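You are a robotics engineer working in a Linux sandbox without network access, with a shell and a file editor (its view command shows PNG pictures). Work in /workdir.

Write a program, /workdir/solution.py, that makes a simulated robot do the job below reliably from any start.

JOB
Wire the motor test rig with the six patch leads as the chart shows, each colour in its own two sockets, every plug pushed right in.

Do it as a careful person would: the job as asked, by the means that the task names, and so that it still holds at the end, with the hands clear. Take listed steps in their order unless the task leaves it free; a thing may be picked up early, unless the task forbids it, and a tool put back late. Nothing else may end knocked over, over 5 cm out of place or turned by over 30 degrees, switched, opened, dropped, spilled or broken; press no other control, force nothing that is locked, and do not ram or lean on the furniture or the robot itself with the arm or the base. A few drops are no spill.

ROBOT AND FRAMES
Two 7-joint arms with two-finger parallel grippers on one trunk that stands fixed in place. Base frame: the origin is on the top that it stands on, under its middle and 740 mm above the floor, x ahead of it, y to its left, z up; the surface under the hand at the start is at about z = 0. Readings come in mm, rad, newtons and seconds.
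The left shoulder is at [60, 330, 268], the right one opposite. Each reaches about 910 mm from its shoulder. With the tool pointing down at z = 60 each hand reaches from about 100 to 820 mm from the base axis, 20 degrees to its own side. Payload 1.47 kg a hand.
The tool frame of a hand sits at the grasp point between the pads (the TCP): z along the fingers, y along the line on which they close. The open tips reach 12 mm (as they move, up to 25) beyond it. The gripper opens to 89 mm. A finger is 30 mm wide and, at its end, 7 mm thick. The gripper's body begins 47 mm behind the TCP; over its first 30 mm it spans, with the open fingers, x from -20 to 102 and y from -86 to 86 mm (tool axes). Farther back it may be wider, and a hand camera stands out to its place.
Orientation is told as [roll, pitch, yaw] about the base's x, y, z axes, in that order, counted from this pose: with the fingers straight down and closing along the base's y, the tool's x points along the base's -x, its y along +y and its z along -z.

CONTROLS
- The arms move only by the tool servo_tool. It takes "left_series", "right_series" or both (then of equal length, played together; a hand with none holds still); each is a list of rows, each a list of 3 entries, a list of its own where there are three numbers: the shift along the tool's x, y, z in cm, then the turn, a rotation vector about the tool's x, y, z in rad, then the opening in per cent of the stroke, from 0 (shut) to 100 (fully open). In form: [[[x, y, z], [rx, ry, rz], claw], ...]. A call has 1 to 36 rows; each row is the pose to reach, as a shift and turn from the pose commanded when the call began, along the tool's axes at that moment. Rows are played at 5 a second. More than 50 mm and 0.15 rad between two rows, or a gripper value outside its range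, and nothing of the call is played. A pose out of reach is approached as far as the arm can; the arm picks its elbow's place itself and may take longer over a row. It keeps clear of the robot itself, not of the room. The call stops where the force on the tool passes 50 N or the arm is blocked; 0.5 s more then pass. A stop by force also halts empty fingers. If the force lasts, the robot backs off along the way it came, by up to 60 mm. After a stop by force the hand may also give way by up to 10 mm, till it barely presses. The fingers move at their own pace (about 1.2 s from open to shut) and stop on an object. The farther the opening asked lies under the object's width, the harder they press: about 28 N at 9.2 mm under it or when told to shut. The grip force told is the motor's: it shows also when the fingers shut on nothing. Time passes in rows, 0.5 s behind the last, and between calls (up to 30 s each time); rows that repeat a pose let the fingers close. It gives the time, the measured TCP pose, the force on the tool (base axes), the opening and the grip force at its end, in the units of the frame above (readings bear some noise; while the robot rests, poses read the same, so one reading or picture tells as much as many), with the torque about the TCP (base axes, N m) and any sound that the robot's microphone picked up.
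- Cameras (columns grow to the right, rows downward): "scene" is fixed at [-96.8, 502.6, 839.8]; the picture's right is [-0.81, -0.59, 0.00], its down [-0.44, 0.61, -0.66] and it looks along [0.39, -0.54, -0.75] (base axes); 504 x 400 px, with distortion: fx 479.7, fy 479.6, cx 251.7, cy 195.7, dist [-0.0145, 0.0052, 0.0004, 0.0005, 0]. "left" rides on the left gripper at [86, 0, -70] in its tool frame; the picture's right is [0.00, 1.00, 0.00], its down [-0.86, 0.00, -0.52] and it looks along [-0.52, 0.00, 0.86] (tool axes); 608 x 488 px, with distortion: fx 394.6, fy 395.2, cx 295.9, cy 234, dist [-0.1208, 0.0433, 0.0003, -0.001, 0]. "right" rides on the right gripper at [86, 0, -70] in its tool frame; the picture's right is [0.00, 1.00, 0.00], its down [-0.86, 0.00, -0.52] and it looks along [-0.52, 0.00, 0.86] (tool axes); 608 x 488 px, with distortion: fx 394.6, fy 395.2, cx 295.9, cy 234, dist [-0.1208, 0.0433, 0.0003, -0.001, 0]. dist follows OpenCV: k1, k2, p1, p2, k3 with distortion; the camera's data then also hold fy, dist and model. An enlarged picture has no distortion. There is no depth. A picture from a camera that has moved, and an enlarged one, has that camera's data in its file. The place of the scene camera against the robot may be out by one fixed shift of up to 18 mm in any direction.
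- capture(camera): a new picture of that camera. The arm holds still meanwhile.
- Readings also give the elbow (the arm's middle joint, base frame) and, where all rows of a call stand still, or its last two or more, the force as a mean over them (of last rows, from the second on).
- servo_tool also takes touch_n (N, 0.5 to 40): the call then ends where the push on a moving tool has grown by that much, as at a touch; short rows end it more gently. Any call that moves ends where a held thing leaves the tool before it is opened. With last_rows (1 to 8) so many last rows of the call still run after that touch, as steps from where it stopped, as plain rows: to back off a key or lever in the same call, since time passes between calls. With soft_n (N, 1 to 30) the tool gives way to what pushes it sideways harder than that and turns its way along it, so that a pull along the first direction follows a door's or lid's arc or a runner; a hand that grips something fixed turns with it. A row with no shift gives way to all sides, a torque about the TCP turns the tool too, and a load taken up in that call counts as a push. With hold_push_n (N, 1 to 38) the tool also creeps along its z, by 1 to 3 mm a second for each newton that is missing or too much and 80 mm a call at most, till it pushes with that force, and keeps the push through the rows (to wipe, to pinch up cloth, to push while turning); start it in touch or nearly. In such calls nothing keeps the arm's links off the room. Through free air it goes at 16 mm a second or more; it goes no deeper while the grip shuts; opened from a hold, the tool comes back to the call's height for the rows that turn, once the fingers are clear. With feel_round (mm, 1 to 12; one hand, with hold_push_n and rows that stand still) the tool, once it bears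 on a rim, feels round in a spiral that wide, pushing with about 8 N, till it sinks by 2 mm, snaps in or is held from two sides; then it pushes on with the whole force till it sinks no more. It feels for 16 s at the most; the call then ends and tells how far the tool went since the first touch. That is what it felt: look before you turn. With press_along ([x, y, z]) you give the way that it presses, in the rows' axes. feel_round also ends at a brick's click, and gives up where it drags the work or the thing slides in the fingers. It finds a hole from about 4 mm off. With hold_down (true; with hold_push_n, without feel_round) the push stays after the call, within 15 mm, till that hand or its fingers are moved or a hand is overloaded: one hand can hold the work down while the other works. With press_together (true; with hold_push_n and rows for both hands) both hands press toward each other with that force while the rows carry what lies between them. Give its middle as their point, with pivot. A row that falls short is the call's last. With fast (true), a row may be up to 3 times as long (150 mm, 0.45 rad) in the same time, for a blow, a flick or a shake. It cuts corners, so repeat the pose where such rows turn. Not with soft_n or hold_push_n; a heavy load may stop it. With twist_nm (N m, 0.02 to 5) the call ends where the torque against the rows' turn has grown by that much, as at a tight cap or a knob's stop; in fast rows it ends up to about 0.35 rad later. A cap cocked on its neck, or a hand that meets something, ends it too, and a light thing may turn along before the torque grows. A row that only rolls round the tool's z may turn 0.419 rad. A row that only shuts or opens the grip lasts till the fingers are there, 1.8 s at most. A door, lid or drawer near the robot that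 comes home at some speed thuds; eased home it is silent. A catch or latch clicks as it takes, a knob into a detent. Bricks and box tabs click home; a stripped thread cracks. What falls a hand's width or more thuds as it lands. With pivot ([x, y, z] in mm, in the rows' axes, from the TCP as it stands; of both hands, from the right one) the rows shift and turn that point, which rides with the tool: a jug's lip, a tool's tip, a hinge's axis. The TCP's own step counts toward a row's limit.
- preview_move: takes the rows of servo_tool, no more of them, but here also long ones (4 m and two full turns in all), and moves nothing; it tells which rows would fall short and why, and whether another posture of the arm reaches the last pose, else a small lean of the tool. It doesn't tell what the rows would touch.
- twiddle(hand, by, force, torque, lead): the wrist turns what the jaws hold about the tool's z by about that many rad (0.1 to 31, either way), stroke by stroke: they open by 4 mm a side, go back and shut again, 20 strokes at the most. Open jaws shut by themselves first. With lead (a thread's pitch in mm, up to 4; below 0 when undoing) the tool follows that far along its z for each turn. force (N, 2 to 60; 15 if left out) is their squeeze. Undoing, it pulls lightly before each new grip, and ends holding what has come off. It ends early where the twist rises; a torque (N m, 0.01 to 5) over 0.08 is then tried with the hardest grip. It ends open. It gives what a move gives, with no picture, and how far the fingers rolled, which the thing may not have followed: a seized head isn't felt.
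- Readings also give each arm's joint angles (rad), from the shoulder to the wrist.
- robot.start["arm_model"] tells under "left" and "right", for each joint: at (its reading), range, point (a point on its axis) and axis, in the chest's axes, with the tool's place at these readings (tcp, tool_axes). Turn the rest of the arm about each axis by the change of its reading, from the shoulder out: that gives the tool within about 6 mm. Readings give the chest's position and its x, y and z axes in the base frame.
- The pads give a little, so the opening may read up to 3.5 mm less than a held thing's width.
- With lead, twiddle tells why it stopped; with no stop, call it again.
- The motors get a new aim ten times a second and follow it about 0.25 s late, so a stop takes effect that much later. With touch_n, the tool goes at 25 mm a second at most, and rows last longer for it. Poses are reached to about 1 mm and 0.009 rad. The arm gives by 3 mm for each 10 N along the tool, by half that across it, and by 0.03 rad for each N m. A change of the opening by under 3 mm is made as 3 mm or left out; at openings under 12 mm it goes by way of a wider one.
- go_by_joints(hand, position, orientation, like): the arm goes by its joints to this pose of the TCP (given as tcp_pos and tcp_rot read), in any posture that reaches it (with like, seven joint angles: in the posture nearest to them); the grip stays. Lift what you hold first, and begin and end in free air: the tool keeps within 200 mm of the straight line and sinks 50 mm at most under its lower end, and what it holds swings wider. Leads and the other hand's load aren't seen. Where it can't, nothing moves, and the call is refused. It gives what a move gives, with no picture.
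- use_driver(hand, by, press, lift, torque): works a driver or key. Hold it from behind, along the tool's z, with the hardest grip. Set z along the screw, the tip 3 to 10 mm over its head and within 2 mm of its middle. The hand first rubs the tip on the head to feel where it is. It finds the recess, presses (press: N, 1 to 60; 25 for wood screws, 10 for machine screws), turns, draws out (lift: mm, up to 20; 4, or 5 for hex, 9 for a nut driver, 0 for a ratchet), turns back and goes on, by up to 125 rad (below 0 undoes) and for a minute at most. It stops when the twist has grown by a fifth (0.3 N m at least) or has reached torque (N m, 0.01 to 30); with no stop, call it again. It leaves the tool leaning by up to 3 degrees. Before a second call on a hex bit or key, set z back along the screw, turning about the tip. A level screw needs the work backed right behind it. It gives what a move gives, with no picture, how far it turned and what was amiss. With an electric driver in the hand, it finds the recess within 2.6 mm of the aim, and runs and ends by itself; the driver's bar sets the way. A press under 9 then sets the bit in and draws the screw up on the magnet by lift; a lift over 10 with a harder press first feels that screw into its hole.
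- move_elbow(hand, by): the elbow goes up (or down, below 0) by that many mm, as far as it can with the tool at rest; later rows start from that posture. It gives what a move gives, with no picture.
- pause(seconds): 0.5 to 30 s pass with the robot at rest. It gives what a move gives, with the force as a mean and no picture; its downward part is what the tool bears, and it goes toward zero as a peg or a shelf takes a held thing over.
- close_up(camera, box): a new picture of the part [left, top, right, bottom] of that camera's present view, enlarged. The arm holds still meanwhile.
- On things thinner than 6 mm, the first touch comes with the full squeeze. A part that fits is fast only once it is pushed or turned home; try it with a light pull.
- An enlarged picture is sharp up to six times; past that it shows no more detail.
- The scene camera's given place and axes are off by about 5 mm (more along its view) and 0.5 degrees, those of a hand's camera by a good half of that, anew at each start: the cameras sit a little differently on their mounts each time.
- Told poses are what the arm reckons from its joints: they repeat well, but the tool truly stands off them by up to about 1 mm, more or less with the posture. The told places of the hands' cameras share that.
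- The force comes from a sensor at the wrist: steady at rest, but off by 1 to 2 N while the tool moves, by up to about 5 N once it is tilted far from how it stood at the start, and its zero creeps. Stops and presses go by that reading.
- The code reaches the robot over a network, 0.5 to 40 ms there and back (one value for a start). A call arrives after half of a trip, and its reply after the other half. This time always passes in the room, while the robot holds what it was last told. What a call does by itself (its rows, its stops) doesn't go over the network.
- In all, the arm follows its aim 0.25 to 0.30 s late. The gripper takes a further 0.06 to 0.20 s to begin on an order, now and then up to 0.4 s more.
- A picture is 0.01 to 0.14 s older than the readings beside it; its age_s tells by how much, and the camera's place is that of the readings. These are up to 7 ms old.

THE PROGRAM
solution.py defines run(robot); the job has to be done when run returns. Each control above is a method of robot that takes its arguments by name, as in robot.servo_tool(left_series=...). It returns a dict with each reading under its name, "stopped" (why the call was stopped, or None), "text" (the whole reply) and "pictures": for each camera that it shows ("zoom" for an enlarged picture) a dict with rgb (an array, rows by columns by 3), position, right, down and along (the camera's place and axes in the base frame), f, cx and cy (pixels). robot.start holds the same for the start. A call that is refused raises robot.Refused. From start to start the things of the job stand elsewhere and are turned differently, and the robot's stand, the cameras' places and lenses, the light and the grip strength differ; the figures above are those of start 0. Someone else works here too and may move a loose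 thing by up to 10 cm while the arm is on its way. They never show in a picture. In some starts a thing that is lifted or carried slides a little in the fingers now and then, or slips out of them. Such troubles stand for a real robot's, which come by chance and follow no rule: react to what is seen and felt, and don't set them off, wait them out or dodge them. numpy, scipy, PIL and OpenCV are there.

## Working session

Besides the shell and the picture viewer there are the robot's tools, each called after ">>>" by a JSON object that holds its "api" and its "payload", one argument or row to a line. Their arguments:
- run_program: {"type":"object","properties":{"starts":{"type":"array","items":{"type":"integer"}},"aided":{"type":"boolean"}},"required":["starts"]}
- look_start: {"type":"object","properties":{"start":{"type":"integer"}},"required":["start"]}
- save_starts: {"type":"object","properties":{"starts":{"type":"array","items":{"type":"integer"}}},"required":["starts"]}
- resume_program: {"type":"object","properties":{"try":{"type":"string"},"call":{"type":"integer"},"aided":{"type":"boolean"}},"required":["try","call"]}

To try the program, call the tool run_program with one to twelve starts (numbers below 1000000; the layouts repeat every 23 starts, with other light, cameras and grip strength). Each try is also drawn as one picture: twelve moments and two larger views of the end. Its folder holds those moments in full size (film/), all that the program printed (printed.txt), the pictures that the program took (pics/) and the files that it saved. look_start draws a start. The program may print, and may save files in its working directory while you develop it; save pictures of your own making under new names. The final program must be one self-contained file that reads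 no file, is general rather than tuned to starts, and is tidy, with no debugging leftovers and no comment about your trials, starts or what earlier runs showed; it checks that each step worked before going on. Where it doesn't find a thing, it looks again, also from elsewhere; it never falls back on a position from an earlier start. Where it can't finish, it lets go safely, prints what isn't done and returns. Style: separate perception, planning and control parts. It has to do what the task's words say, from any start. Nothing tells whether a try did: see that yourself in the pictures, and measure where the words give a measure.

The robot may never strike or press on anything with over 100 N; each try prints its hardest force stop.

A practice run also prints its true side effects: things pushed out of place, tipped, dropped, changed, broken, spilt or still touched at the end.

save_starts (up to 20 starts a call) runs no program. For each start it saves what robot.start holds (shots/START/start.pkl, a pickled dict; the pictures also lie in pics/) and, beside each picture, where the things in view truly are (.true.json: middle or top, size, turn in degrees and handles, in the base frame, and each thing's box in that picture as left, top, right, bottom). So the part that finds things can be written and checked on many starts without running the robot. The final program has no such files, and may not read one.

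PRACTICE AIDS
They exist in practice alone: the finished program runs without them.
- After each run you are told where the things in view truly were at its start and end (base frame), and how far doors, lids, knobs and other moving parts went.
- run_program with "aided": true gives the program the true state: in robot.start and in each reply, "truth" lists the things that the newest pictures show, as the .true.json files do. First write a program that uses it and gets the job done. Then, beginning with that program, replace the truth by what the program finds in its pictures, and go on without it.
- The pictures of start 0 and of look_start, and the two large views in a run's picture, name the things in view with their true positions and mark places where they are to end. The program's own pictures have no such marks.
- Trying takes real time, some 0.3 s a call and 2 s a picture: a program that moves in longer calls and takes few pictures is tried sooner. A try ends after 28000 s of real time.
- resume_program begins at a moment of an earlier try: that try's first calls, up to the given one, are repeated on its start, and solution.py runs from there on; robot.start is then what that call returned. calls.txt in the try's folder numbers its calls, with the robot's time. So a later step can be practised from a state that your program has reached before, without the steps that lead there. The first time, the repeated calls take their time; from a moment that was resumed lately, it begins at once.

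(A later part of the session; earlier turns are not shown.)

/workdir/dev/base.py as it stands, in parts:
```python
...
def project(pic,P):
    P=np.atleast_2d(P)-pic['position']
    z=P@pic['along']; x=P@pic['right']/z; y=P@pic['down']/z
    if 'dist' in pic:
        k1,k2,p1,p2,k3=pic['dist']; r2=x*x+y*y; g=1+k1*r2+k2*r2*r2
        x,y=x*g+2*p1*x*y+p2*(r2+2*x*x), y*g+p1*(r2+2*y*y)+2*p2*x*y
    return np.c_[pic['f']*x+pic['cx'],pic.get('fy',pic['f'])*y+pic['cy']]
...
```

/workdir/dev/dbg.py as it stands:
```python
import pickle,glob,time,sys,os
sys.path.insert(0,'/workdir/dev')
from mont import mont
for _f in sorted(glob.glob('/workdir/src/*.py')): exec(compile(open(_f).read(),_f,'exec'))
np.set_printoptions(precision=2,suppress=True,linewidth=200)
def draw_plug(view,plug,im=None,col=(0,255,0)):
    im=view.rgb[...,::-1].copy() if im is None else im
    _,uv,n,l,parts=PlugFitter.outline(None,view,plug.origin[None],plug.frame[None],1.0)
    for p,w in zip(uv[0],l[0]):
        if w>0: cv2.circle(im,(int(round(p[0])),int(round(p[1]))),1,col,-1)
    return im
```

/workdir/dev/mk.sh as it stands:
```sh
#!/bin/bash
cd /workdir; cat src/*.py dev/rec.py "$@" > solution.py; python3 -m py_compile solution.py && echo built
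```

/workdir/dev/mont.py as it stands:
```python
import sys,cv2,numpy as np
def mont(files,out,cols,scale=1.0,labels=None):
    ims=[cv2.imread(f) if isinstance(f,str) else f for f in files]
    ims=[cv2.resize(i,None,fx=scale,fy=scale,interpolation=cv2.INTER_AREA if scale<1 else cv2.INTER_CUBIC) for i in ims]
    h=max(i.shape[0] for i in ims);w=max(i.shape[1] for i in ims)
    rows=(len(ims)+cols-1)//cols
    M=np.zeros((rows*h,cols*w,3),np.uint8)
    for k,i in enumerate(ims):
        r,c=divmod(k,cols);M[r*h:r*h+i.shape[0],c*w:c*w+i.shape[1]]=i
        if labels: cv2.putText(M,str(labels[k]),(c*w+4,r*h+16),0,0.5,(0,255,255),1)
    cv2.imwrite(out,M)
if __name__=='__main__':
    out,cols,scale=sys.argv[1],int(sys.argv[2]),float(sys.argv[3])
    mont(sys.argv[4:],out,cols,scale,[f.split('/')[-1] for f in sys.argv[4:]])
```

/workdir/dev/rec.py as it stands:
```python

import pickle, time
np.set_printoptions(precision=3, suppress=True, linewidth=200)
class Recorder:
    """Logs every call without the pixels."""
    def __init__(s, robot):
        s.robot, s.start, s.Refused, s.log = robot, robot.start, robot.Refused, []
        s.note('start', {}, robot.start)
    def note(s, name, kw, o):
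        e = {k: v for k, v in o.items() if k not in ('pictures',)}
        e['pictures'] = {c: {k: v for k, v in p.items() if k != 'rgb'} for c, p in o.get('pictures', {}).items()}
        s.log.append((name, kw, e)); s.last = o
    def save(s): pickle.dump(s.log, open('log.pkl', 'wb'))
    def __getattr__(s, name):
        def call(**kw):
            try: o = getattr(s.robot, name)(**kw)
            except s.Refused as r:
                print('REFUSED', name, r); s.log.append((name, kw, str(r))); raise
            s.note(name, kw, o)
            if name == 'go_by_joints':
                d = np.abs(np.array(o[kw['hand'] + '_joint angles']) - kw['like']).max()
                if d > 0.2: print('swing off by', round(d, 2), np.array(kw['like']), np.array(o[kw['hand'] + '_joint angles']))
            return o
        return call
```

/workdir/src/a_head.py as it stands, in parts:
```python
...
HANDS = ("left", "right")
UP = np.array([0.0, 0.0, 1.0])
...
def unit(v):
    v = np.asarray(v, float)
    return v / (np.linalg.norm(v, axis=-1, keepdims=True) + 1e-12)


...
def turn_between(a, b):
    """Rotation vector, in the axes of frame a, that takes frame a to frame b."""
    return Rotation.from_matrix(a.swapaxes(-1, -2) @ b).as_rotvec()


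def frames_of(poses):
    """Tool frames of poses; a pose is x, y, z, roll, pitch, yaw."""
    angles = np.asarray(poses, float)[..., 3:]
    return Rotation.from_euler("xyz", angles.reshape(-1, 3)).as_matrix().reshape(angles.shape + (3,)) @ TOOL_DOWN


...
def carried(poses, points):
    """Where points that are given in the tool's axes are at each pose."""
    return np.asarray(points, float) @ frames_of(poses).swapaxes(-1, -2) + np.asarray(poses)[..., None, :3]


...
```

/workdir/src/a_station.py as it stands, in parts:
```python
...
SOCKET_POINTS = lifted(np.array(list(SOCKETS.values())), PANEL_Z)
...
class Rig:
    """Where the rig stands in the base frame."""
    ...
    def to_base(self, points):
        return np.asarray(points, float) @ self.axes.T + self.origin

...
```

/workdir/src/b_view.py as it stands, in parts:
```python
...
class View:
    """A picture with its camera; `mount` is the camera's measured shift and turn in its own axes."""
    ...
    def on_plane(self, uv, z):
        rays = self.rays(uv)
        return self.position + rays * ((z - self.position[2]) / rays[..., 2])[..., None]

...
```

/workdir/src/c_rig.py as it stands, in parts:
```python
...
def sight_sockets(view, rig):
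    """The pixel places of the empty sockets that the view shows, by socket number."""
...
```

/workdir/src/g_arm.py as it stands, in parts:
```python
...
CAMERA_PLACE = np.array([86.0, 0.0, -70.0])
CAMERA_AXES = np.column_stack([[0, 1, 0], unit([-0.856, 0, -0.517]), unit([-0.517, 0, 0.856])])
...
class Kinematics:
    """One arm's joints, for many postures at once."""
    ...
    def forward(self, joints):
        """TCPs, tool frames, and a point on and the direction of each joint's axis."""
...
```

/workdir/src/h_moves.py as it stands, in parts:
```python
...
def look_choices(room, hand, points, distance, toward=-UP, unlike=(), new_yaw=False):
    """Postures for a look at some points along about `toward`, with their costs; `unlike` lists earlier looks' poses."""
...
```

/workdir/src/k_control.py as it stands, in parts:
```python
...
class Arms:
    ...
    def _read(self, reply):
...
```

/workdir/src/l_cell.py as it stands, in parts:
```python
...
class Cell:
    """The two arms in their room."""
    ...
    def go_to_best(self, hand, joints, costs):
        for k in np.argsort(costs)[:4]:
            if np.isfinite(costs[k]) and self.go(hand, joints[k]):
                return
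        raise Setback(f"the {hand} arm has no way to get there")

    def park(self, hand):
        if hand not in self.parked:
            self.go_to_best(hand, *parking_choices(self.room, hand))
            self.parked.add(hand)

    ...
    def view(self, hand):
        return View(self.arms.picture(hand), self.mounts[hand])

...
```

>>> {"api": "run_program", "payload": {
  "starts": [0,1,2,3,4,5,6,7,8,9,10,11],
  "aided": true
}}

```text
start 0: the program ran to its end; ended at 82 s after 77 calls; force stops 0; side effects: none; picture: runs/023_start0/film.png
truly, at the start (base frame, mm): red patch lead middle [272.0, 312.0, 24.0]; red banana plug middle [373.0, 315.0, 26.0], turned -178.0 degrees; black patch lead middle [406.0, 225.0, 17.0]; black banana plug middle [314.0, 255.0, 26.0], turned -5.0 degrees; black banana plug middle [472.0, 203.0, 6.0], turned -103.0 degrees; white patch lead middle [330.0, 285.0, 24.0]; white banana plug middle [230.0, 289.0, 24.0], turned 0.0 degrees; white banana plug middle [430.0, 289.0, 24.0], turned 180.0 degrees; yellow patch lead middle [330.0, -323.0, 24.0]; yellow banana plug middle [230.0, -319.0, 24.0], turned 0.0 degrees; yellow banana plug middle [430.0, -319.0, 24.0], turned 180.0 degrees; blue patch lead middle [356.0, -329.0, 26.0]; blue banana plug middle [304.0, -309.0, 26.0], turned 50.0 degrees; blue banana plug middle [351.0, -294.0, 26.0], turned -32.0 degrees; green patch lead middle [391.0, -347.0, 29.0]; green banana plug middle [293.0, -369.0, 27.0], turned 13.0 degrees
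truly, at the end (base frame, mm): red patch lead middle [272.0, 312.0, 24.0]; red banana plug middle [373.0, 315.0, 26.0], turned -178.0 degrees; black patch lead middle [406.0, 225.0, 17.0]; black banana plug middle [314.0, 255.0, 26.0], turned -5.0 degrees; black banana plug middle [472.0, 203.0, 6.0], turned -103.0 degrees; white patch lead middle [330.0, 285.0, 24.0]; white banana plug middle [230.0, 289.0, 24.0], turned 0.0 degrees; white banana plug middle [430.0, 289.0, 24.0], turned 180.0 degrees; yellow patch lead middle [330.0, -323.0, 24.0]; yellow banana plug middle [230.0, -319.0, 24.0], turned 0.0 degrees; yellow banana plug middle [430.0, -319.0, 24.0], turned 180.0 degrees; blue patch lead middle [356.0, -329.0, 26.0]; blue banana plug middle [304.0, -309.0, 26.0], turned 50.0 degrees; blue banana plug middle [351.0, -294.0, 26.0], turned -32.0 degrees; green patch lead middle [391.0, -347.0, 29.0]; green banana plug middle [293.0, -369.0, 27.0], turned 13.0 degrees
calib [329.622 -14.811  -0.002] 0.19 [8, 10, 9, 10, 12, 12]

start 1: the program ran to its end; ended at 75 s after 71 calls; force stops 0; side effects: none; picture: runs/023_start1/film.png
truly, at the start (base frame, mm): red patch lead middle [268.0, 319.0, 24.0]; red banana plug middle [176.0, 318.0, 9.0], turned 74.0 degrees; red banana plug middle [369.0, 315.0, 26.0], turned 179.0 degrees; black patch lead middle [424.0, 253.0, 22.0]; black banana plug middle [327.0, 254.0, 25.0], turned 55.0 degrees; black banana plug middle [513.0, 263.0, 9.0], turned -89.0 degrees; white patch lead middle [330.0, 285.0, 24.0]; white banana plug middle [230.0, 289.0, 24.0], turned 0.0 degrees; white banana plug middle [430.0, 289.0, 24.0], turned 180.0 degrees; yellow patch lead middle [330.0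, -323.0, 24.0]; yellow banana plug middle [230.0, -319.0, 24.0], turned -1.0 degrees; yellow banana plug middle [430.0, -319.0, 24.0], turned 180.0 degrees; blue patch lead middle [325.0, -358.0, 26.0]; blue banana plug middle [297.0, -317.0, 26.0], turned -90.0 degrees; blue banana plug middle [346.0, -294.0, 26.0], turned -89.0 degrees; green patch lead middle [423.0, -384.0, 30.0]
truly, at the end (base frame, mm): red patch lead middle [268.0, 319.0, 24.0]; red banana plug middle [176.0, 318.0, 9.0], turned 74.0 degrees; black patch lead middle [424.0, 253.0, 22.0]; black banana plug middle [513.0, 263.0, 9.0], turned -89.0 degrees; white banana plug middle [230.0, 289.0, 24.0], turned 0.0 degrees; white banana plug middle [430.0, 289.0, 24.0], turned 180.0 degrees; yellow patch lead middle [330.0, -323.0, 24.0]; yellow banana plug middle [230.0, -319.0, 24.0], turned -1.0 degrees; yellow banana plug middle [430.0, -319.0, 24.0], turned 180.0 degrees; blue patch lead middle [325.0, -358.0, 26.0]; blue banana plug middle [297.0, -317.0, 26.0], turned -90.0 degrees; blue banana plug middle [346.0, -294.0, 26.0], turned -89.0 degrees; green patch lead middle [423.0, -384.0, 30.0]; green banana plug middle [326.0, -364.0, 27.0], turned -14.0 degrees; green banana plug middle [497.0, -378.0, 21.0], turned -60.0 degrees; wiring chart middle [612.0, 1.0, 133.0], turned -90.0 degrees
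calib [330.131 -15.471   0.001] 0.41 [8, 10, 12, 10, 12, 12]

start 2: the program ran to its end; ended at 79 s after 78 calls; force stops 0; side effects: none; picture: runs/023_start2/film.png
truly, at the start (base frame, mm): red patch lead middle [408.0, 362.0, 3.0]; red banana plug middle [308.0, 374.0, 6.0], turned -7.0 degrees; red banana plug middle [486.0, 335.0, 6.0], turned 85.0 degrees; black patch lead middle [391.0, 239.0, 25.0]; black banana plug middle [290.0, 232.0, 26.0], turned 4.0 degrees; black banana plug middle [479.0, 238.0, 9.0], turned 133.0 degrees; white patch lead middle [420.0, 288.0, 22.0]; white banana plug middle [320.0, 304.0, 26.0], turned -9.0 degrees; white banana plug middle [515.0, 278.0, 8.0], turned -131.0 degrees; yellow patch lead middle [420.0, -294.0, 23.0]; yellow banana plug middle [319.0, -296.0, 27.0], turned 4.0 degrees; yellow banana plug middle [519.0, -294.0, 8.0], turned -176.0 degrees; blue patch lead middle [419.0, -240.0, 5.0]; blue banana plug middle [320.0, -250.0, 21.0], turned 4.0 degrees; blue banana plug middle [502.0, -249.0, 7.0], turned 104.0 degrees; green patch lead middle [385.0, -388.0, 3.0]
truly, at the end (base frame, mm): red patch lead middle [408.0, 362.0, 3.0]; red banana plug middle [308.0, 374.0, 6.0], turned -7.0 degrees; red banana plug middle [486.0, 335.0, 6.0], turned 85.0 degrees; black patch lead middle [391.0, 239.0, 25.0]; black banana plug middle [290.0, 232.0, 26.0], turned 4.0 degrees; black banana plug middle [479.0, 238.0, 9.0], turned 133.0 degrees; white patch lead middle [420.0, 288.0, 22.0]; white banana plug middle [515.0, 278.0, 8.0], turned -131.0 degrees; yellow patch lead middle [420.0, -294.0, 23.0]; yellow banana plug middle [319.0, -296.0, 27.0], turned 4.0 degrees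; yellow banana plug middle [519.0, -294.0, 8.0], turned -176.0 degrees; blue patch lead middle [419.0, -240.0, 5.0]; blue banana plug middle [320.0, -250.0, 21.0], turned 4.0 degrees; blue banana plug middle [502.0, -249.0, 7.0], turned 104.0 degrees; green patch lead middle [385.0, -388.0, 3.0]; green banana plug middle [286.0, -393.0, 14.0], turned 4.0 degrees
calib [329.51  -15.059  -0.004] 0.52 [8, 10, 9, 9, 12, 12]

start 3: the program ran to its end; ended at 80 s after 74 calls; force stops 0; side effects: none; picture: runs/023_start3/film.png
truly, at the start (base frame, mm): red patch lead middle [330.0, 279.0, 24.0]; red banana plug middle [230.0, 283.0, 24.0], turned 0.0 degrees; red banana plug middle [430.0, 283.0, 24.0], turned 180.0 degrees; black patch lead middle [390.0, 198.0, 19.0]; black banana plug middle [315.0, 212.0, 26.0], turned 85.0 degrees; black banana plug middle [475.0, 162.0, 6.0], turned 145.0 degrees; white patch lead middle [268.0, 225.0, 29.0]; white banana plug middle [180.0, 235.0, 10.0], turned 102.0 degrees; white banana plug middle [368.0, 217.0, 27.0], turned 177.0 degrees; yellow patch lead middle [253.0, -355.0, 24.0]; yellow banana plug middle [161.0, -328.0, 8.0], turned -68.0 degrees; yellow banana plug middle [351.0, -348.0, 26.0], turned -163.0 degrees; blue patch lead middle [297.0, -365.0, 27.0]; blue banana plug middle [247.0, -395.0, 26.0], turned -150.0 degrees; blue banana plug middle [347.0, -335.0, 35.0], turned 7.0 degrees; green patch lead middle [436.0, -401.0, 21.0]
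truly, at the end (base frame, mm): red patch lead middle [330.0, 279.0, 24.0]; red banana plug middle [430.0, 283.0, 24.0], turned 180.0 degrees; black patch lead middle [390.0, 198.0, 19.0]; black banana plug middle [315.0, 212.0, 26.0], turned 85.0 degrees; black banana plug middle [475.0, 162.0, 6.0], turned 145.0 degrees; white patch lead middle [268.0, 225.0, 29.0]; white banana plug middle [368.0, 217.0, 27.0], turned 177.0 degrees; yellow patch lead middle [253.0, -355.0, 24.0]; yellow banana plug middle [161.0, -328.0, 8.0], turned -68.0 degrees; yellow banana plug middle [351.0, -348.0, 26.0], turned -163.0 degrees; blue patch lead middle [297.0, -365.0, 27.0]; blue banana plug middle [247.0, -395.0, 26.0], turned -150.0 degrees; blue banana plug middle [347.0, -335.0, 35.0], turned 7.0 degrees; green patch lead middle [436.0, -401.0, 21.0]; green banana plug middle [341.0, -428.0, 26.0], turned 18.0 degrees; green banana plug middle [531.0, -408.0, 21.0], turned 171.0 degrees
calib [329.753 -65.015   0.002] 0.63 [8, 10, 12, 11, 12, 12]

start 4: the program ran to its end; ended at 71 s after 70 calls; force stops 0; side effects: none; picture: runs/023_start4/film.png
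truly, at the start (base frame, mm): red patch lead middle [432.0, 353.0, 16.0]; red banana plug middle [335.0, 374.0, 7.0], turned -7.0 degrees; red banana plug middle [495.0, 322.0, 6.0], turned 38.0 degrees; black patch lead middle [445.0, 250.0, 24.0]; black banana plug middle [345.0, 236.0, 26.0], turned 10.0 degrees; black banana plug middle [529.0, 246.0, 9.0], turned 112.0 degrees; white patch lead middle [578.0, 349.0, 10.0]; white banana plug middle [488.0, 306.0, 20.0], turned 24.0 degrees; white banana plug middle [664.0, 392.0, 7.0], turned -142.0 degrees; yellow patch lead middle [403.0, -309.0, 23.0]; yellow banana plug middle [313.0, -311.0, 26.0], turned -30.0 degrees; yellow banana plug middle [484.0, -300.0, 6.0], turned 157.0 degrees; blue patch lead middle [431.0, -249.0, 5.0]; blue banana plug middle [334.0, -259.0, 24.0], turned 6.0 degrees; blue banana plug middle [504.0, -258.0, 5.0], turned 63.0 degrees; green patch lead middle [389.0, -382.0, 17.0]
truly, at the end (base frame, mm): red patch lead middle [432.0, 353.0, 16.0]; red banana plug middle [335.0, 374.0, 7.0], turned -7.0 degrees; red banana plug middle [495.0, 322.0, 6.0], turned 38.0 degrees; black patch lead middle [445.0, 250.0, 24.0]; black banana plug middle [345.0, 236.0, 26.0], turned 10.0 degrees; black banana plug middle [529.0, 246.0, 9.0], turned 112.0 degrees; white patch lead middle [578.0, 349.0, 10.0]; white banana plug middle [488.0, 306.0, 20.0], turned 24.0 degrees; white banana plug middle [664.0, 392.0, 7.0], turned -142.0 degrees; yellow patch lead middle [403.0, -309.0, 23.0]; yellow banana plug middle [313.0, -311.0, 26.0], turned -30.0 degrees; yellow banana plug middle [484.0, -300.0, 6.0], turned 157.0 degrees; blue patch lead middle [431.0, -249.0, 5.0]; blue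 banana plug middle [334.0, -259.0, 24.0], turned 6.0 degrees; blue banana plug middle [504.0, -258.0, 5.0], turned 63.0 degrees; green patch lead middle [389.0, -382.0, 17.0]
calib [329.949 -14.708  -0.005] 0.67 [8, 10, 9, 9, 12, 12]
no look (664.0, 392.0, 7.0) the left arm has no way to get there

start 5: the program ran to its end; ended at 85 s after 77 calls; force stops 0; side effects: none; picture: runs/023_start5/film.png
truly, at the start (base frame, mm): red patch lead middle [239.0, 348.0, 20.0]; red banana plug middle [162.0, 324.0, 10.0], turned 79.0 degrees; red banana plug middle [336.0, 370.0, 7.0], turned -169.0 degrees; black patch lead middle [226.0, 236.0, 21.0]; black banana plug middle [131.0, 214.0, 6.0], turned 46.0 degrees; black banana plug middle [324.0, 258.0, 27.0], turned -168.0 degrees; white patch lead middle [330.0, 285.0, 24.0]; white banana plug middle [230.0, 289.0, 24.0], turned 0.0 degrees; white banana plug middle [430.0, 289.0, 24.0], turned 180.0 degrees; yellow patch lead middle [231.0, -319.0, 28.0]; yellow banana plug middle [158.0, -314.0, 9.0], turned -141.0 degrees; yellow banana plug middle [331.0, -317.0, 27.0], turned -176.0 degrees; blue patch lead middle [341.0, -302.0, 24.0]; blue banana plug middle [302.0, -319.0, 26.0], turned -27.0 degrees; blue banana plug middle [351.0, -283.0, 26.0], turned 114.0 degrees; green patch lead middle [398.0, -348.0, 24.0]
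truly, at the end (base frame, mm): red patch lead middle [239.0, 348.0, 20.0]; red banana plug middle [336.0, 370.0, 7.0], turned -169.0 degrees; black patch lead middle [226.0, 236.0, 21.0]; black banana plug middle [324.0, 258.0, 27.0], turned -168.0 degrees; white patch lead middle [330.0, 285.0, 24.0]; white banana plug middle [430.0, 289.0, 24.0], turned 180.0 degrees; yellow patch lead middle [231.0, -319.0, 28.0]; yellow banana plug middle [158.0, -314.0, 9.0], turned -141.0 degrees; yellow banana plug middle [331.0, -317.0, 27.0], turned -176.0 degrees; blue patch lead middle [341.0, -302.0, 24.0]; blue banana plug middle [302.0, -319.0, 26.0], turned -27.0 degrees; blue banana plug middle [351.0, -283.0, 26.0], turned 114.0 degrees; green patch lead middle [398.0, -348.0, 24.0]; green banana plug middle [297.0, -346.0, 31.0], turned -3.0 degrees; green banana plug middle [494.0, -339.0, 7.0], turned -125.0 degrees; wiring chart middle [572.0, 0.0, 133.0], turned -88.0 degrees
calib [329.647 -15.593   0.005] 0.76 [8, 10, 9, 10, 12, 12]

start 6: the program ran to its end; ended at 73 s after 74 calls; force stops 0; side effects: none; picture: runs/023_start6/film.png
truly, at the start (base frame, mm): red patch lead middle [335.0, 204.0, 29.0]; red banana plug middle [298.0, 205.0, 28.0], turned 92.0 degrees; red banana plug middle [351.0, 222.0, 29.0], turned 100.0 degrees; black patch lead middle [257.0, 139.0, 23.0]; black banana plug middle [161.0, 137.0, 7.0], turned 57.0 degrees; black banana plug middle [357.0, 128.0, 26.0], turned 176.0 degrees; white patch lead middle [255.0, 179.0, 23.0]; white banana plug middle [169.0, 176.0, 8.0], turned -56.0 degrees; white banana plug middle [355.0, 192.0, 28.0], turned -171.0 degrees; yellow patch lead middle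 [274.0, -404.0, 29.0]; yellow banana plug middle [190.0, -393.0, 7.0], turned -44.0 degrees; yellow banana plug middle [374.0, -400.0, 27.0], turned -175.0 degrees; blue patch lead middle [341.0, -426.0, 34.0]; blue banana plug middle [305.0, -415.0, 26.0], turned 22.0 degrees; blue banana plug middle [335.0, -384.0, 33.0], turned -134.0 degrees; green patch lead middle [267.0, -463.0, 30.0]
truly, at the end (base frame, mm): red patch lead middle [335.0, 204.0, 29.0]; red banana plug middle [298.0, 205.0, 28.0], turned 92.0 degrees; red banana plug middle [351.0, 222.0, 29.0], turned 100.0 degrees; black patch lead middle [257.0, 139.0, 23.0]; black banana plug middle [357.0, 128.0, 26.0], turned 176.0 degrees; white patch lead middle [255.0, 179.0, 23.0]; white banana plug middle [355.0, 192.0, 28.0], turned -171.0 degrees; yellow patch lead middle [274.0, -404.0, 29.0]; yellow banana plug middle [190.0, -393.0, 7.0], turned -44.0 degrees; blue patch lead middle [341.0, -426.0, 34.0]; blue banana plug middle [305.0, -415.0, 26.0], turned 22.0 degrees; green patch lead middle [267.0, -463.0, 30.0]; green banana plug middle [177.0, -451.0, 7.0], turned -44.0 degrees; green banana plug middle [367.0, -462.0, 40.0], turned -178.0 degrees; wiring chart middle [599.0, -96.0, 133.0], turned -83.0 degrees
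calib [ 329.791 -114.931    0.002] 0.35 [8, 10, 12, 8, 11, 11]

start 7: the program ran to its end; ended at 82 s after 79 calls; force stops 0; side effects: none; picture: runs/023_start7/film.png
truly, at the start (base frame, mm): red patch lead middle [244.0, 295.0, 30.0]; red banana plug middle [152.0, 270.0, 8.0], turned 11.0 degrees; red banana plug middle [341.0, 313.0, 40.0], turned -174.0 degrees; black patch lead middle [370.0, 232.0, 27.0]; black banana plug middle [308.0, 275.0, 25.0], turned -129.0 degrees; black banana plug middle [463.0, 206.0, 8.0], turned -150.0 degrees; white patch lead middle [425.0, 293.0, 24.0]; white banana plug middle [326.0, 275.0, 31.0], turned 10.0 degrees; white banana plug middle [517.0, 291.0, 7.0], turned 141.0 degrees; yellow patch lead middle [496.0, -282.0, 14.0]; yellow banana plug middle [403.0, -312.0, 35.0], turned 15.0 degrees; yellow banana plug middle [590.0, -260.0, 7.0], turned 168.0 degrees; blue patch lead middle [378.0, -297.0, 23.0]; blue banana plug middle [322.0, -330.0, 26.0], turned -18.0 degrees; blue banana plug middle [356.0, -283.0, 26.0], turned 80.0 degrees; green patch lead middle [460.0, -391.0, 13.0]
truly, at the end (base frame, mm): red patch lead middle [244.0, 295.0, 30.0]; red banana plug middle [152.0, 270.0, 8.0], turned 11.0 degrees; black banana plug middle [308.0, 275.0, 25.0], turned -129.0 degrees; black banana plug middle [463.0, 206.0, 8.0], turned -150.0 degrees; white patch lead middle [425.0, 293.0, 24.0]; white banana plug middle [326.0, 275.0, 31.0], turned 10.0 degrees; white banana plug middle [517.0, 291.0, 7.0], turned 141.0 degrees; yellow patch lead middle [496.0, -282.0, 14.0]; yellow banana plug middle [403.0, -312.0, 35.0], turned 15.0 degrees; yellow banana plug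 middle [590.0, -260.0, 7.0], turned 168.0 degrees; blue patch lead middle [378.0, -297.0, 23.0]; blue banana plug middle [322.0, -330.0, 26.0], turned -18.0 degrees; blue banana plug middle [356.0, -283.0, 26.0], turned 80.0 degrees; green patch lead middle [460.0, -391.0, 13.0]; green banana plug middle [375.0, -346.0, 26.0], turned -42.0 degrees; green banana plug middle [530.0, -394.0, 12.0], turned -52.0 degrees
calib [329.758 -15.014  -0.001] 0.31 [7, 10, 9, 10, 12, 12]
no look (590.0, -260.0, 7.0) the right arm has no way to get there

start 8: the program ran to its end; ended at 83 s after 74 calls; force stops 0; side effects: none; picture: runs/023_start8/film.png
truly, at the start (base frame, mm): red patch lead middle [347.0, 308.0, 24.0]; red banana plug middle [304.0, 298.0, 26.0], turned 90.0 degrees; red banana plug middle [352.0, 323.0, 27.0], turned 110.0 degrees; black patch lead middle [407.0, 222.0, 14.0]; black banana plug middle [313.0, 254.0, 29.0], turned -27.0 degrees; black banana plug middle [504.0, 202.0, 5.0], turned 173.0 degrees; white patch lead middle [428.0, 290.0, 24.0]; white banana plug middle [331.0, 269.0, 27.0], turned 15.0 degrees; white banana plug middle [497.0, 287.0, 6.0], turned 54.0 degrees; yellow patch lead middle [406.0, -342.0, 23.0]; yellow banana plug middle [312.0, -322.0, 26.0], turned -17.0 degrees; yellow banana plug middle [482.0, -308.0, 6.0], turned -98.0 degrees; blue patch lead middle [345.0, -330.0, 22.0]; blue banana plug middle [262.0, -340.0, 26.0], turned 69.0 degrees; blue banana plug middle [427.0, -348.0, 26.0], turned -104.0 degrees; green patch lead middle [349.0, -459.0, 3.0]
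truly, at the end (base frame, mm): red patch lead middle [347.0, 308.0, 24.0]; red banana plug middle [304.0, 298.0, 26.0], turned 90.0 degrees; red banana plug middle [352.0, 323.0, 27.0], turned 110.0 degrees; black patch lead middle [407.0, 222.0, 14.0]; black banana plug middle [504.0, 202.0, 5.0], turned 173.0 degrees; white patch lead middle [428.0, 290.0, 24.0]; white banana plug middle [331.0, 269.0, 27.0], turned 15.0 degrees; white banana plug middle [497.0, 287.0, 6.0], turned 54.0 degrees; yellow patch lead middle [406.0, -342.0, 23.0]; yellow banana plug middle [312.0, -322.0, 26.0], turned -17.0 degrees; yellow banana plug middle [482.0, -308.0, 6.0], turned -98.0 degrees; blue patch lead middle [345.0, -330.0, 22.0]; blue banana plug middle [262.0, -340.0, 26.0], turned 69.0 degrees; blue banana plug middle [427.0, -348.0, 26.0], turned -104.0 degrees; green patch lead middle [349.0, -459.0, 3.0]; green banana plug middle [261.0, -434.0, 6.0], turned 11.0 degrees
calib [329.889 -14.675  -0.   ] 0.21 [8, 10, 12, 7, 12, 11]

start 9: the program ran to its end; ended at 79 s after 73 calls; force stops 0; side effects: none; picture: runs/023_start9/film.png
truly, at the start (base frame, mm): red patch lead middle [309.0, 290.0, 26.0]; red banana plug middle [208.0, 289.0, 24.0], turned 15.0 degrees; red banana plug middle [409.0, 286.0, 38.0], turned 178.0 degrees; black patch lead middle [412.0, 177.0, 18.0]; black banana plug middle [315.0, 203.0, 26.0], turned -18.0 degrees; black banana plug middle [482.0, 153.0, 6.0], turned 56.0 degrees; white patch lead middle [426.0, 211.0, 21.0]; white banana plug middle [334.0, 243.0, 26.0], turned -29.0 degrees; white banana plug middle [499.0, 221.0, 13.0], turned -75.0 degrees; yellow patch lead middle [387.0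, -382.0, 24.0]; yellow banana plug middle [306.0, -365.0, 32.0], turned -72.0 degrees; yellow banana plug middle [483.0, -364.0, 8.0], turned -174.0 degrees; blue patch lead middle [347.0, -384.0, 31.0]; blue banana plug middle [298.0, -370.0, 26.0], turned -69.0 degrees; blue banana plug middle [345.0, -343.0, 26.0], turned -92.0 degrees; green patch lead middle [330.0, -417.0, 24.0]
truly, at the end (base frame, mm): red patch lead middle [309.0, 290.0, 26.0]; red banana plug middle [208.0, 289.0, 24.0], turned 15.0 degrees; red banana plug middle [409.0, 286.0, 38.0], turned 178.0 degrees; black patch lead middle [412.0, 177.0, 18.0]; black banana plug middle [315.0, 203.0, 26.0], turned -18.0 degrees; black banana plug middle [482.0, 153.0, 6.0], turned 56.0 degrees; white patch lead middle [426.0, 211.0, 21.0]; white banana plug middle [334.0, 243.0, 26.0], turned -29.0 degrees; white banana plug middle [499.0, 221.0, 13.0], turned -75.0 degrees; yellow patch lead middle [387.0, -382.0, 24.0]; yellow banana plug middle [306.0, -365.0, 32.0], turned -72.0 degrees; yellow banana plug middle [483.0, -364.0, 8.0], turned -174.0 degrees; blue patch lead middle [347.0, -384.0, 31.0]; blue banana plug middle [298.0, -370.0, 26.0], turned -69.0 degrees; blue banana plug middle [345.0, -343.0, 26.0], turned -92.0 degrees; green patch lead middle [330.0, -417.0, 24.0]
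calib [329.258 -64.848   0.007] 1.02 [7, 10, 12, 8, 12, 11]

start 10: the program ran to its end; ended at 87 s after 77 calls; force stops 0; side effects: none; picture: runs/023_start10/film.png
truly, at the start (base frame, mm): red patch lead middle [405.0, 243.0, 18.0]; red banana plug middle [305.0, 238.0, 26.0], turned 1.0 degrees; red banana plug middle [475.0, 233.0, 5.0], turned 55.0 degrees; black patch lead middle [321.0, 126.0, 18.0]; black banana plug middle [258.0, 161.0, 26.0], turned -141.0 degrees; black banana plug middle [420.0, 110.0, 6.0], turned -165.0 degrees; white patch lead middle [226.0, 162.0, 29.0]; white banana plug middle [325.0, 174.0, 27.0], turned -173.0 degrees; yellow patch lead middle [365.0, -396.0, 23.0]; yellow banana plug middle [430.0, -367.0, 6.0], turned 96.0 degrees; blue patch lead middle [298.0, -412.0, 34.0]; blue banana plug middle [380.0, -441.0, 29.0], turned -105.0 degrees; green patch lead middle [339.0, -471.0, 27.0]; green banana plug middle [434.0, -467.0, 7.0], turned 172.0 degrees; wiring chart middle [551.0, -126.0, 133.0], turned -91.0 degrees
truly, at the end (base frame, mm): red patch lead middle [405.0, 243.0, 18.0]; red banana plug middle [305.0, 238.0, 26.0], turned 1.0 degrees; red banana plug middle [475.0, 233.0, 5.0], turned 55.0 degrees; black patch lead middle [321.0, 126.0, 18.0]; black banana plug middle [258.0, 161.0, 26.0], turned -141.0 degrees; black banana plug middle [420.0, 110.0, 6.0], turned -165.0 degrees; white patch lead middle [226.0, 162.0, 29.0]; white banana plug middle [325.0, 174.0, 27.0], turned -173.0 degrees; yellow patch lead middle [365.0, -396.0, 23.0]; yellow banana plug middle [280.0, -449.0, 26.0], turned 32.0 degrees; yellow banana plug middle [430.0, -367.0, 6.0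], turned 96.0 degrees; blue patch lead middle [298.0, -412.0, 34.0]; blue banana plug middle [206.0, -404.0, 26.0], turned 18.0 degrees; blue banana plug middle [380.0, -441.0, 29.0], turned -105.0 degrees; green patch lead middle [339.0, -471.0, 27.0]; green banana plug middle [239.0, -473.0, 26.0], turned -6.0 degrees
calib [ 280.369 -114.692    0.004] 0.39 [11, 10, 11, 9, 10, 9]
no look (475.0, 233.0, 5.0) the left arm has no way to get there

start 11: the program ran to its end; ended at 76 s after 75 calls; force stops 0; side effects: none; picture: runs/023_start11/film.png
truly, at the start (base frame, mm): red patch lead middle [366.0, 209.0, 23.0]; red banana plug middle [302.0, 190.0, 26.0], turned -32.0 degrees; red banana plug middle [355.0, 223.0, 26.0], turned 79.0 degrees; black patch lead middle [403.0, 115.0, 24.0]; black banana plug middle [310.0, 149.0, 25.0], turned -28.0 degrees; black banana plug middle [472.0, 87.0, 10.0], turned 11.0 degrees; white patch lead middle [240.0, 173.0, 24.0]; white banana plug middle [150.0, 191.0, 14.0], turned -32.0 degrees; white banana plug middle [339.0, 168.0, 26.0], turned 179.0 degrees; yellow patch lead middle [330.0, -423.0, 24.0]; yellow banana plug middle [230.0, -419.0, 24.0], turned 0.0 degrees; yellow banana plug middle [430.0, -419.0, 24.0], turned 180.0 degrees; blue patch lead middle [306.0, -416.0, 27.0]; blue banana plug middle [300.0, -408.0, 27.0], turned 131.0 degrees; blue banana plug middle [344.0, -388.0, 26.0], turned -143.0 degrees; green patch lead middle [258.0, -460.0, 25.0]
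truly, at the end (base frame, mm): red patch lead middle [366.0, 209.0, 23.0]; red banana plug middle [302.0, 190.0, 26.0], turned -32.0 degrees; red banana plug middle [355.0, 223.0, 26.0], turned 79.0 degrees; black patch lead middle [403.0, 115.0, 24.0]; black banana plug middle [310.0, 149.0, 25.0], turned -28.0 degrees; black banana plug middle [472.0, 87.0, 10.0], turned 11.0 degrees; white patch lead middle [240.0, 173.0, 24.0]; white banana plug middle [150.0, 191.0, 14.0], turned -32.0 degrees; white banana plug middle [339.0, 168.0, 26.0], turned 179.0 degrees; yellow patch lead middle [330.0, -423.0, 24.0]; yellow banana plug middle [230.0, -419.0, 24.0], turned 0.0 degrees; yellow banana plug middle [430.0, -419.0, 24.0], turned 180.0 degrees; blue patch lead middle [306.0, -416.0, 27.0]; blue banana plug middle [300.0, -408.0, 27.0], turned 131.0 degrees; blue banana plug middle [344.0, -388.0, 26.0], turned -143.0 degrees; green patch lead middle [258.0, -460.0, 25.0]
calib [ 329.791 -115.497    0.001] 0.58 [7, 10, 9, 8, 12, 12]
```

```bash
cd /workdir
cat >> dev/dbg.py <<'E'
def load_run(d):
    """The recorder's log with the pixels put back (lazily)."""
    log=pickle.load(open(d+'/log.pkl','rb')); files=sorted(f for f in glob.glob(d+'/pics/*.png') if not f.split('/')[-1].startswith('000_'))
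    k=0
    for name,kw,o in log:
        if isinstance(o,str): continue
        for c,p in o['pictures'].items():
            if name=='start': p['file']=f'{d}/pics/000_{c}.png'
            elif k<len(files): p['file']=files[k]; k+=1
    return log
def pic(entry):
    p=dict(list(entry[2]['pictures'].values())[0]); p['rgb']=cv2.imread(p['file'])[...,::-1].copy(); return p
E
cat > dev/t.py <<'E'
exec(open('/workdir/dev/dbg.py').read())
for n in (9,5,0):
    d=f'runs/023_start{n}'; log=load_run(d); place,mounts,marks=pickle.load(open(d+'/cal.pkl','rb'))
    rig=Rig(round(place[0],-1),5*round(place[1]/5),0); k=0; print(n,mounts)
    for i,e in enumerate(log):
        if e[0]=='capture' and k<6:
            k+=1; p=pic(e); seen=sight_sockets(View(p),rig); P=rig.to_base(SOCKET_POINTS)[list(seen)]; uv=np.array(list(seen.values()))
            f=least_squares(lambda m:(View(p,m*[1,1,1,.003,.003,.003]).project(P)-uv).ravel(),np.zeros(6),loss='soft_l1')
            v=View(p,mounts[e[1]['camera']]); err=(v.on_plane(uv,42)-P)[:,:2]
            print(' ',e[1]['camera'],p['age_s'],f.x*[1,1,1,3,3,3],'rms %.2f max %.2f'%(np.sqrt((f.fun**2).mean()),np.abs(f.fun).max()),'plane err',err.mean(0),np.abs(err).max().round(2),np.array(log[i-1][2][e[1]['camera']+'_tcp_pos'])-log[i-1][1]['position'])
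E
python3 dev/t.py
```

```text
9 {'left': array([-1.25, -3.28,  0.86, -0.  , -0.  , -0.01]), 'right': array([ 3.9 ,  3.19,  1.42, -0.  , -0.  , -0.01])}
  left 0.023 [-0.55 -0.88  1.78  2.26 -5.34 -4.82] rms 0.04 max 0.07 plane err [-0.84 -0.44] 1.43 [-0.04 -0.74 -0.48]
  left 0.033 [-1.27 -1.13  1.48  2.81 -5.57 -4.75] rms 0.09 max 0.22 plane err [-0.86 -0.88] 2.08 [-0.13 -0.07 -0.18]
  left 0.032 [-0.72 -0.75  1.58  4.08 -3.54 -5.33] rms 0.05 max 0.10 plane err [-0.64 -0.14] 1.49 [0.25 0.23 0.12]
  right 0.025 [ 1.13  2.84  1.39 -6.08  1.43 -1.81] rms 0.08 max 0.14 plane err [-0.75  0.6 ] 2.64 [ 0.25 -0.07 -0.28]
  right 0.033 [ 4.44  3.2   1.7  -5.83  5.19  1.53] rms 0.07 max 0.16 plane err [-2.42  0.22] 4.37 [-0.43  0.28  0.12]
  right 0.045 [ 1.39  3.22  1.07 -6.26  2.29 -2.09] rms 0.07 max 0.17 plane err [-0.5   0.09] 2.01 [0.38 0.63 0.12]
5 {'left': array([ 1.55, -2.76,  0.98, -0.  ,  0.  , -0.  ]), 'right': array([ 0.93,  2.58,  0.69, -0.  , -0.  , -0.01])}
  left 0.022 [ 2.36 -1.01  1.54  0.83  3.34  0.11] rms 0.04 max 0.10 plane err [-0.13 -1.16] 1.4 [-0.54 -0.74 -0.48]
  left 0.048 [ 1.11 -1.42  1.48 -0.91  1.76 -1.34] rms 0.05 max 0.10 plane err [-0.5 -1.2] 1.5 [ 0.27 -0.07 -0.28]
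  left 0.015 [ 1.12 -1.84  0.79  3.43  4.41 -0.46] rms 0.04 max 0.11 plane err [-0.2  -0.85] 1.25 [-0.23 -0.56  0.02]
  right 0.039 [-0.25  2.55  1.01 -2.    3.46 -3.45] rms 0.11 max 0.23 plane err [-0.21 -0.83] 1.35 [-0.25  0.03 -0.28]
  right 0.042 [ 0.98  1.92  1.   -3.6   1.69 -4.68] rms 0.05 max 0.10 plane err [-0.89 -0.54] 1.75 [0.17 0.08 0.02]
  right 0.037 [ 0.29  2.7   1.03 -3.08 -0.61 -4.72] rms 0.06 max 0.14 plane err [-0.3  -0.16] 1.18 [-0.22  0.33 -0.18]
0 {'left': array([ 1.49,  3.03, -4.77, -0.  ,  0.  , -0.  ]), 'right': array([ 0.88, -3.76, -1.1 ,  0.  ,  0.  , -0.  ])}
  left 0.049 [ 1.96  3.1  -4.37 -2.11  0.46 -5.34] rms 0.08 max 0.19 plane err [-0.24  0.28] 0.53 [-0.34  0.06  0.02]
  left 0.035 [ 0.69  2.65 -5.06 -2.42  4.91 -4.07] rms 0.04 max 0.08 plane err [-0.35  0.32] 0.63 [ 0.17 -0.07  0.32]
  left 0.045 [ 2.34  2.38 -4.96 -5.32  1.45 -5.03] rms 0.06 max 0.12 plane err [-0.35  0.31] 0.66 [-0.23 -0.06  0.52]
  right 0.043 [-0.24 -3.88 -0.85 -0.63  5.42 -5.53] rms 0.16 max 0.36 plane err [-0.37  0.11] 0.68 [-0.15 -0.07 -0.38]
  right 0.052 [ 0.4  -3.71 -1.43  1.3   4.56 -5.55] rms 0.08 max 0.16 plane err [-0.36  0.1 ] 0.71 [ 0.27  0.28 -0.18]
  right 0.042 [ 1.02 -3.05 -0.9   2.1   0.77 -5.8 ] rms 0.06 max 0.14 plane err [-0.51  0.32] 0.78 [ 0.58 -0.37  0.02]
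```

```bash
cd /workdir && cat > dev/t.py <<'E'
exec(open('/workdir/dev/dbg.py').read())
for n in (9,5,4,2,3,11):
    d=f'runs/023_start{n}'; log=load_run(d); place,mounts,marks=pickle.load(open(d+'/cal.pkl','rb'))
    rig=Rig(round(place[0],-1),5*round(place[1]/5),0)
    for h in HANDS:
        K=Kinematics(log[0][2],h); data=[]; q=None
        for i,e in enumerate(log):
            if isinstance(e[2],str): continue
            if h+'_joint angles' in e[2]: q=np.array(e[2][h+'_joint angles'])
            if e[0]=='capture' and e[1]['camera']==h:
                p=pic(e); seen=sight_sockets(View(p),rig)
                if len(seen)>=4:
                    P=rig.to_base(SOCKET_POINTS)[list(seen)]; uv=np.array(list(seen.values()))
                    ok=np.linalg.norm(View(p,mounts[h]).project(P)-uv,axis=1)<6
                    if ok.sum()>=4: data.append((p,q,P[ok],uv[ok]))
        def res(x,use):
            out=[]
            for p,q,P,uv in data:
                t,R,_,_=K.forward(np.array([q,q+x[6:13]*1e-3*use])); D=R[1]@R[0].T
                Q=(P+x[13:16]*(use==2)-t[1])@D+t[0]
                out.append((View(p,x[:6]*[1,1,1,1e-3,1e-3,1e-3]).project(Q)-uv).ravel()/0.1)
            return np.concatenate(out+[x[:3]/3,x[3:6]/5,x[6:13]/3,x[13:]])
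        s=f'{n} {h} views {len(data)}'
        for use in (0,1):
            f=least_squares(res,np.zeros(16),args=(use,),loss='soft_l1'); s+=' | p80 %.2f'%(0.1*np.percentile(np.abs(f.fun[:-16]),80))
        print(s,f.x[:13].round(1))
E
python3 dev/t.py
```

```text
9 left views 3 | p80 0.69 | p80 0.17 [-1.1 -1.1  0.9  3.2 -5.7 -1.8  0.1  3.9 -3.7 -2.2  1.4  2.1 -0.2]
9 right views 3 | p80 0.77 | p80 0.13 [ 2.4  1.9  0.5 -2.   1.9 -3.9 -5.8 -1.6  2.6  1.6 -1.7 -4.3 -1.2]
5 left views 5 | p80 1.28 | p80 0.15 [ 1.3 -1.5  0.9  0.4  4.1  1.4 -2.9  0.2  1.   0.7 -0.1  0.6  0.1]
5 right views 3 | p80 0.78 | p80 0.14 [ 1.3  1.2  3.3 -5.2  0.5 -7.2  4.1 -2.2 -9.3 -4.2  2.3  7.9 -1.5]
4 left views 5 | p80 0.87 | p80 0.57 [  1.8  -5.5   1.1 -15.8   9.5   2.1 -10.2  -4.2  10.6  -2.7   2.6   5.7   0.4]
4 right views 3 | p80 0.56 | p80 0.19 [ 1.2 -0.2  2.2  0.6  7.5  9.   1.2  5.7  0.5 -4.3 -8.1  3.2  1. ]
2 left views 4 | p80 0.96 | p80 0.16 [-0.6  0.8  2.8 -0.9  1.   0.3 -2.8  0.2  1.5  0.1  0.5 -1.5  0.1]
2 right views 3 | p80 0.65 | p80 0.10 [-1.8 -0.5  3.7  2.7 -1.8 -6.1  1.5 -1.5  0.1 -0.7 -0.   0.4 -1.1]
3 left views 4 | p80 0.76 | p80 0.40 [ 0.3 -2.1  2.2  2.9 -1.6 -0.3  4.3  3.4 -8.  -2.8  2.4  2.  -0.9]
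3 right views 3 | p80 0.50 | p80 0.27 [-2.4 -0.7 -4.4  0.7 -0.9 -0.1 -2.4  4.6  3.4 -2.4 -3.  -0.3 -0.1]
11 left views 5 | p80 0.92 | p80 0.16 [ 0.7  0.9 -2.2  3.1  1.1 -0.9 -2.7  0.3  1.1  1.4  0.8 -0.3  0.8]
11 right views 3 | p80 0.44 | p80 0.12 [-1.7 -1.  -5.  -0.8  1.5  0.3  0.4  0.5 -2.6  0.8  0.7 -0.6 -0.1]
```

```bash
cd /workdir && cat > dev/t.py <<'E'
exec(open('/workdir/dev/dbg.py').read())
d='runs/023_start9'; log=load_run(d); place,mounts,marks=pickle.load(open(d+'/cal.pkl','rb'))
k=0
for i,e in enumerate(log):
    if e[0]=='go_by_joints': h=e[1]['hand']; pose=np.r_[e[2][h+'_tcp_pos'],e[2][h+'_tcp_rot']]; t=e[2]['clock']; want=np.r_[e[1]['position'],e[1]['orientation']]; dq=np.array(e[2][h+'_joint angles'])-e[1]['like']
    if e[0] in('capture','close_up') and k<13:
        k+=1; p=list(e[2]['pictures'].values())[0]; s=''
        if e[0]=='capture':
            A=np.column_stack([p['right'],p['down'],p['along']]); s=1e3*turn_between(frames_of(pose)@CAMERA_AXES,A),1e3*turn_between(frames_of(want),frames_of(pose))
        print(i,e[0],round(e[2].get('clock',0)-t,2),p['age_s'],p['position']-carried(pose,CAMERA_PLACE[None])[0],s)
print(log[3][2]['text'][:900])
E
python3 dev/t.py
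```

```text
3 capture -4.8 0.023 [-0.41 -0.2   0.43] (array([ 0.79, -1.83, -0.99]), array([-5.23, -3.01,  3.38]))
6 capture -9.3 0.033 [ 0.15 -0.4  -0.  ] (array([0.17, 1.49, 0.27]), array([1.52, 1.  , 1.31]))
9 capture -13.8 0.032 [-0.31 -0.33 -0.  ] (array([ 0.16, -0.87,  0.75]), array([ 1.03,  1.  , -2.82]))
12 capture -19.4 0.025 [-0.6   0.14 -0.02] (array([-0.63, -0.5 ,  2.49]), array([-0.34,  3.  ,  0.94]))
14 capture -22.3 0.033 [-0.34  0.12 -0.19] (array([-0.78, -0.32, -0.55]), array([ 2.62, -1.  , -1.69]))
16 capture -24.8 0.045 [-0.6   0.09 -0.41] (array([ 0.09, -1.71,  0.75]), array([-3.31,  3.  , -1.87]))
18 capture -27.6 0.024 [-0.51  0.2   0.  ] (array([-2.16, -0.02, -0.7 ]), array([-2.  , -0.01,  5.2 ]))
19 close_up -27.6 0.04 [-0.51  0.3   0.  ] 
20 close_up -27.6 0.033 [-0.51  0.4   0.  ] 
21 close_up -27.6 0.04 [-0.51  0.4   0.  ] 
23 close_up -29.2 0.045 [-0.19  0.4   0.03] 
25 close_up -31.6 0.048 [ 0.12 -0.07  0.02] 
27 close_up -34.0 0.017 [ 0.1   0.34 -0.  ] 
taken
```

```bash
cd /workdir && cat > dev/e19.py <<'E'
def run(robot):
    r=Recorder(robot); c=Cell(r); h='right'; c.park('left'); so=c.rig.to_base(SOCKET_POINTS); rng=np.random.default_rng(1)
    for k in range(16):
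        g=so[[slice(3,9),slice(6,12),slice(0,6)][k%3]]
        j,cost=look_choices(c.room,h,g,rng.uniform(220,300),toward=unit(-UP+0.5*rng.normal(size=3)*[1,1,0]))
        try: c.go_to_best(h,j,cost+rng.uniform(0,4,len(cost)))
        except Setback: continue
        c.view(h); c.arms._read(r.pause(seconds=1.0)); c.view(h)
    r.save()
E
dev/mk.sh dev/e19.py
```

```text
built
```

>>> {"api": "run_program", "payload": {
  "starts": [9]
}}

```text
start 9: the program ran to its end; ended at 71 s after 68 calls; force stops 0; side effects: none; picture: runs/024_start9/film.png
truly, at the start (base frame, mm): red patch lead middle [309.0, 290.0, 26.0]; red banana plug middle [208.0, 289.0, 24.0], turned 15.0 degrees; red banana plug middle [409.0, 286.0, 38.0], turned 178.0 degrees; black patch lead middle [412.0, 177.0, 18.0]; black banana plug middle [315.0, 203.0, 26.0], turned -18.0 degrees; black banana plug middle [482.0, 153.0, 6.0], turned 56.0 degrees; white patch lead middle [426.0, 211.0, 21.0]; white banana plug middle [334.0, 243.0, 26.0], turned -29.0 degrees; white banana plug middle [499.0, 221.0, 13.0], turned -75.0 degrees; yellow patch lead middle [387.0, -382.0, 24.0]; yellow banana plug middle [306.0, -365.0, 32.0], turned -72.0 degrees; yellow banana plug middle [483.0, -364.0, 8.0], turned -174.0 degrees; blue patch lead middle [347.0, -384.0, 31.0]; blue banana plug middle [298.0, -370.0, 26.0], turned -69.0 degrees; blue banana plug middle [345.0, -343.0, 26.0], turned -92.0 degrees; green patch lead middle [330.0, -417.0, 24.0]
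truly, at the end (base frame, mm): red patch lead middle [309.0, 290.0, 26.0]; red banana plug middle [208.0, 289.0, 24.0], turned 15.0 degrees; red banana plug middle [409.0, 286.0, 38.0], turned 178.0 degrees; black patch lead middle [412.0, 177.0, 18.0]; black banana plug middle [315.0, 203.0, 26.0], turned -18.0 degrees; black banana plug middle [482.0, 153.0, 6.0], turned 56.0 degrees; white patch lead middle [426.0, 211.0, 21.0]; white banana plug middle [334.0, 243.0, 26.0], turned -29.0 degrees; white banana plug middle [499.0, 221.0, 13.0], turned -75.0 degrees; yellow patch lead middle [387.0, -382.0, 24.0]; yellow banana plug middle [306.0, -365.0, 32.0], turned -72.0 degrees; yellow banana plug middle [483.0, -364.0, 8.0], turned -174.0 degrees; blue patch lead middle [347.0, -384.0, 31.0]; blue banana plug middle [298.0, -370.0, 26.0], turned -69.0 degrees; blue banana plug middle [345.0, -343.0, 26.0], turned -92.0 degrees; green patch lead middle [330.0, -417.0, 24.0]
```

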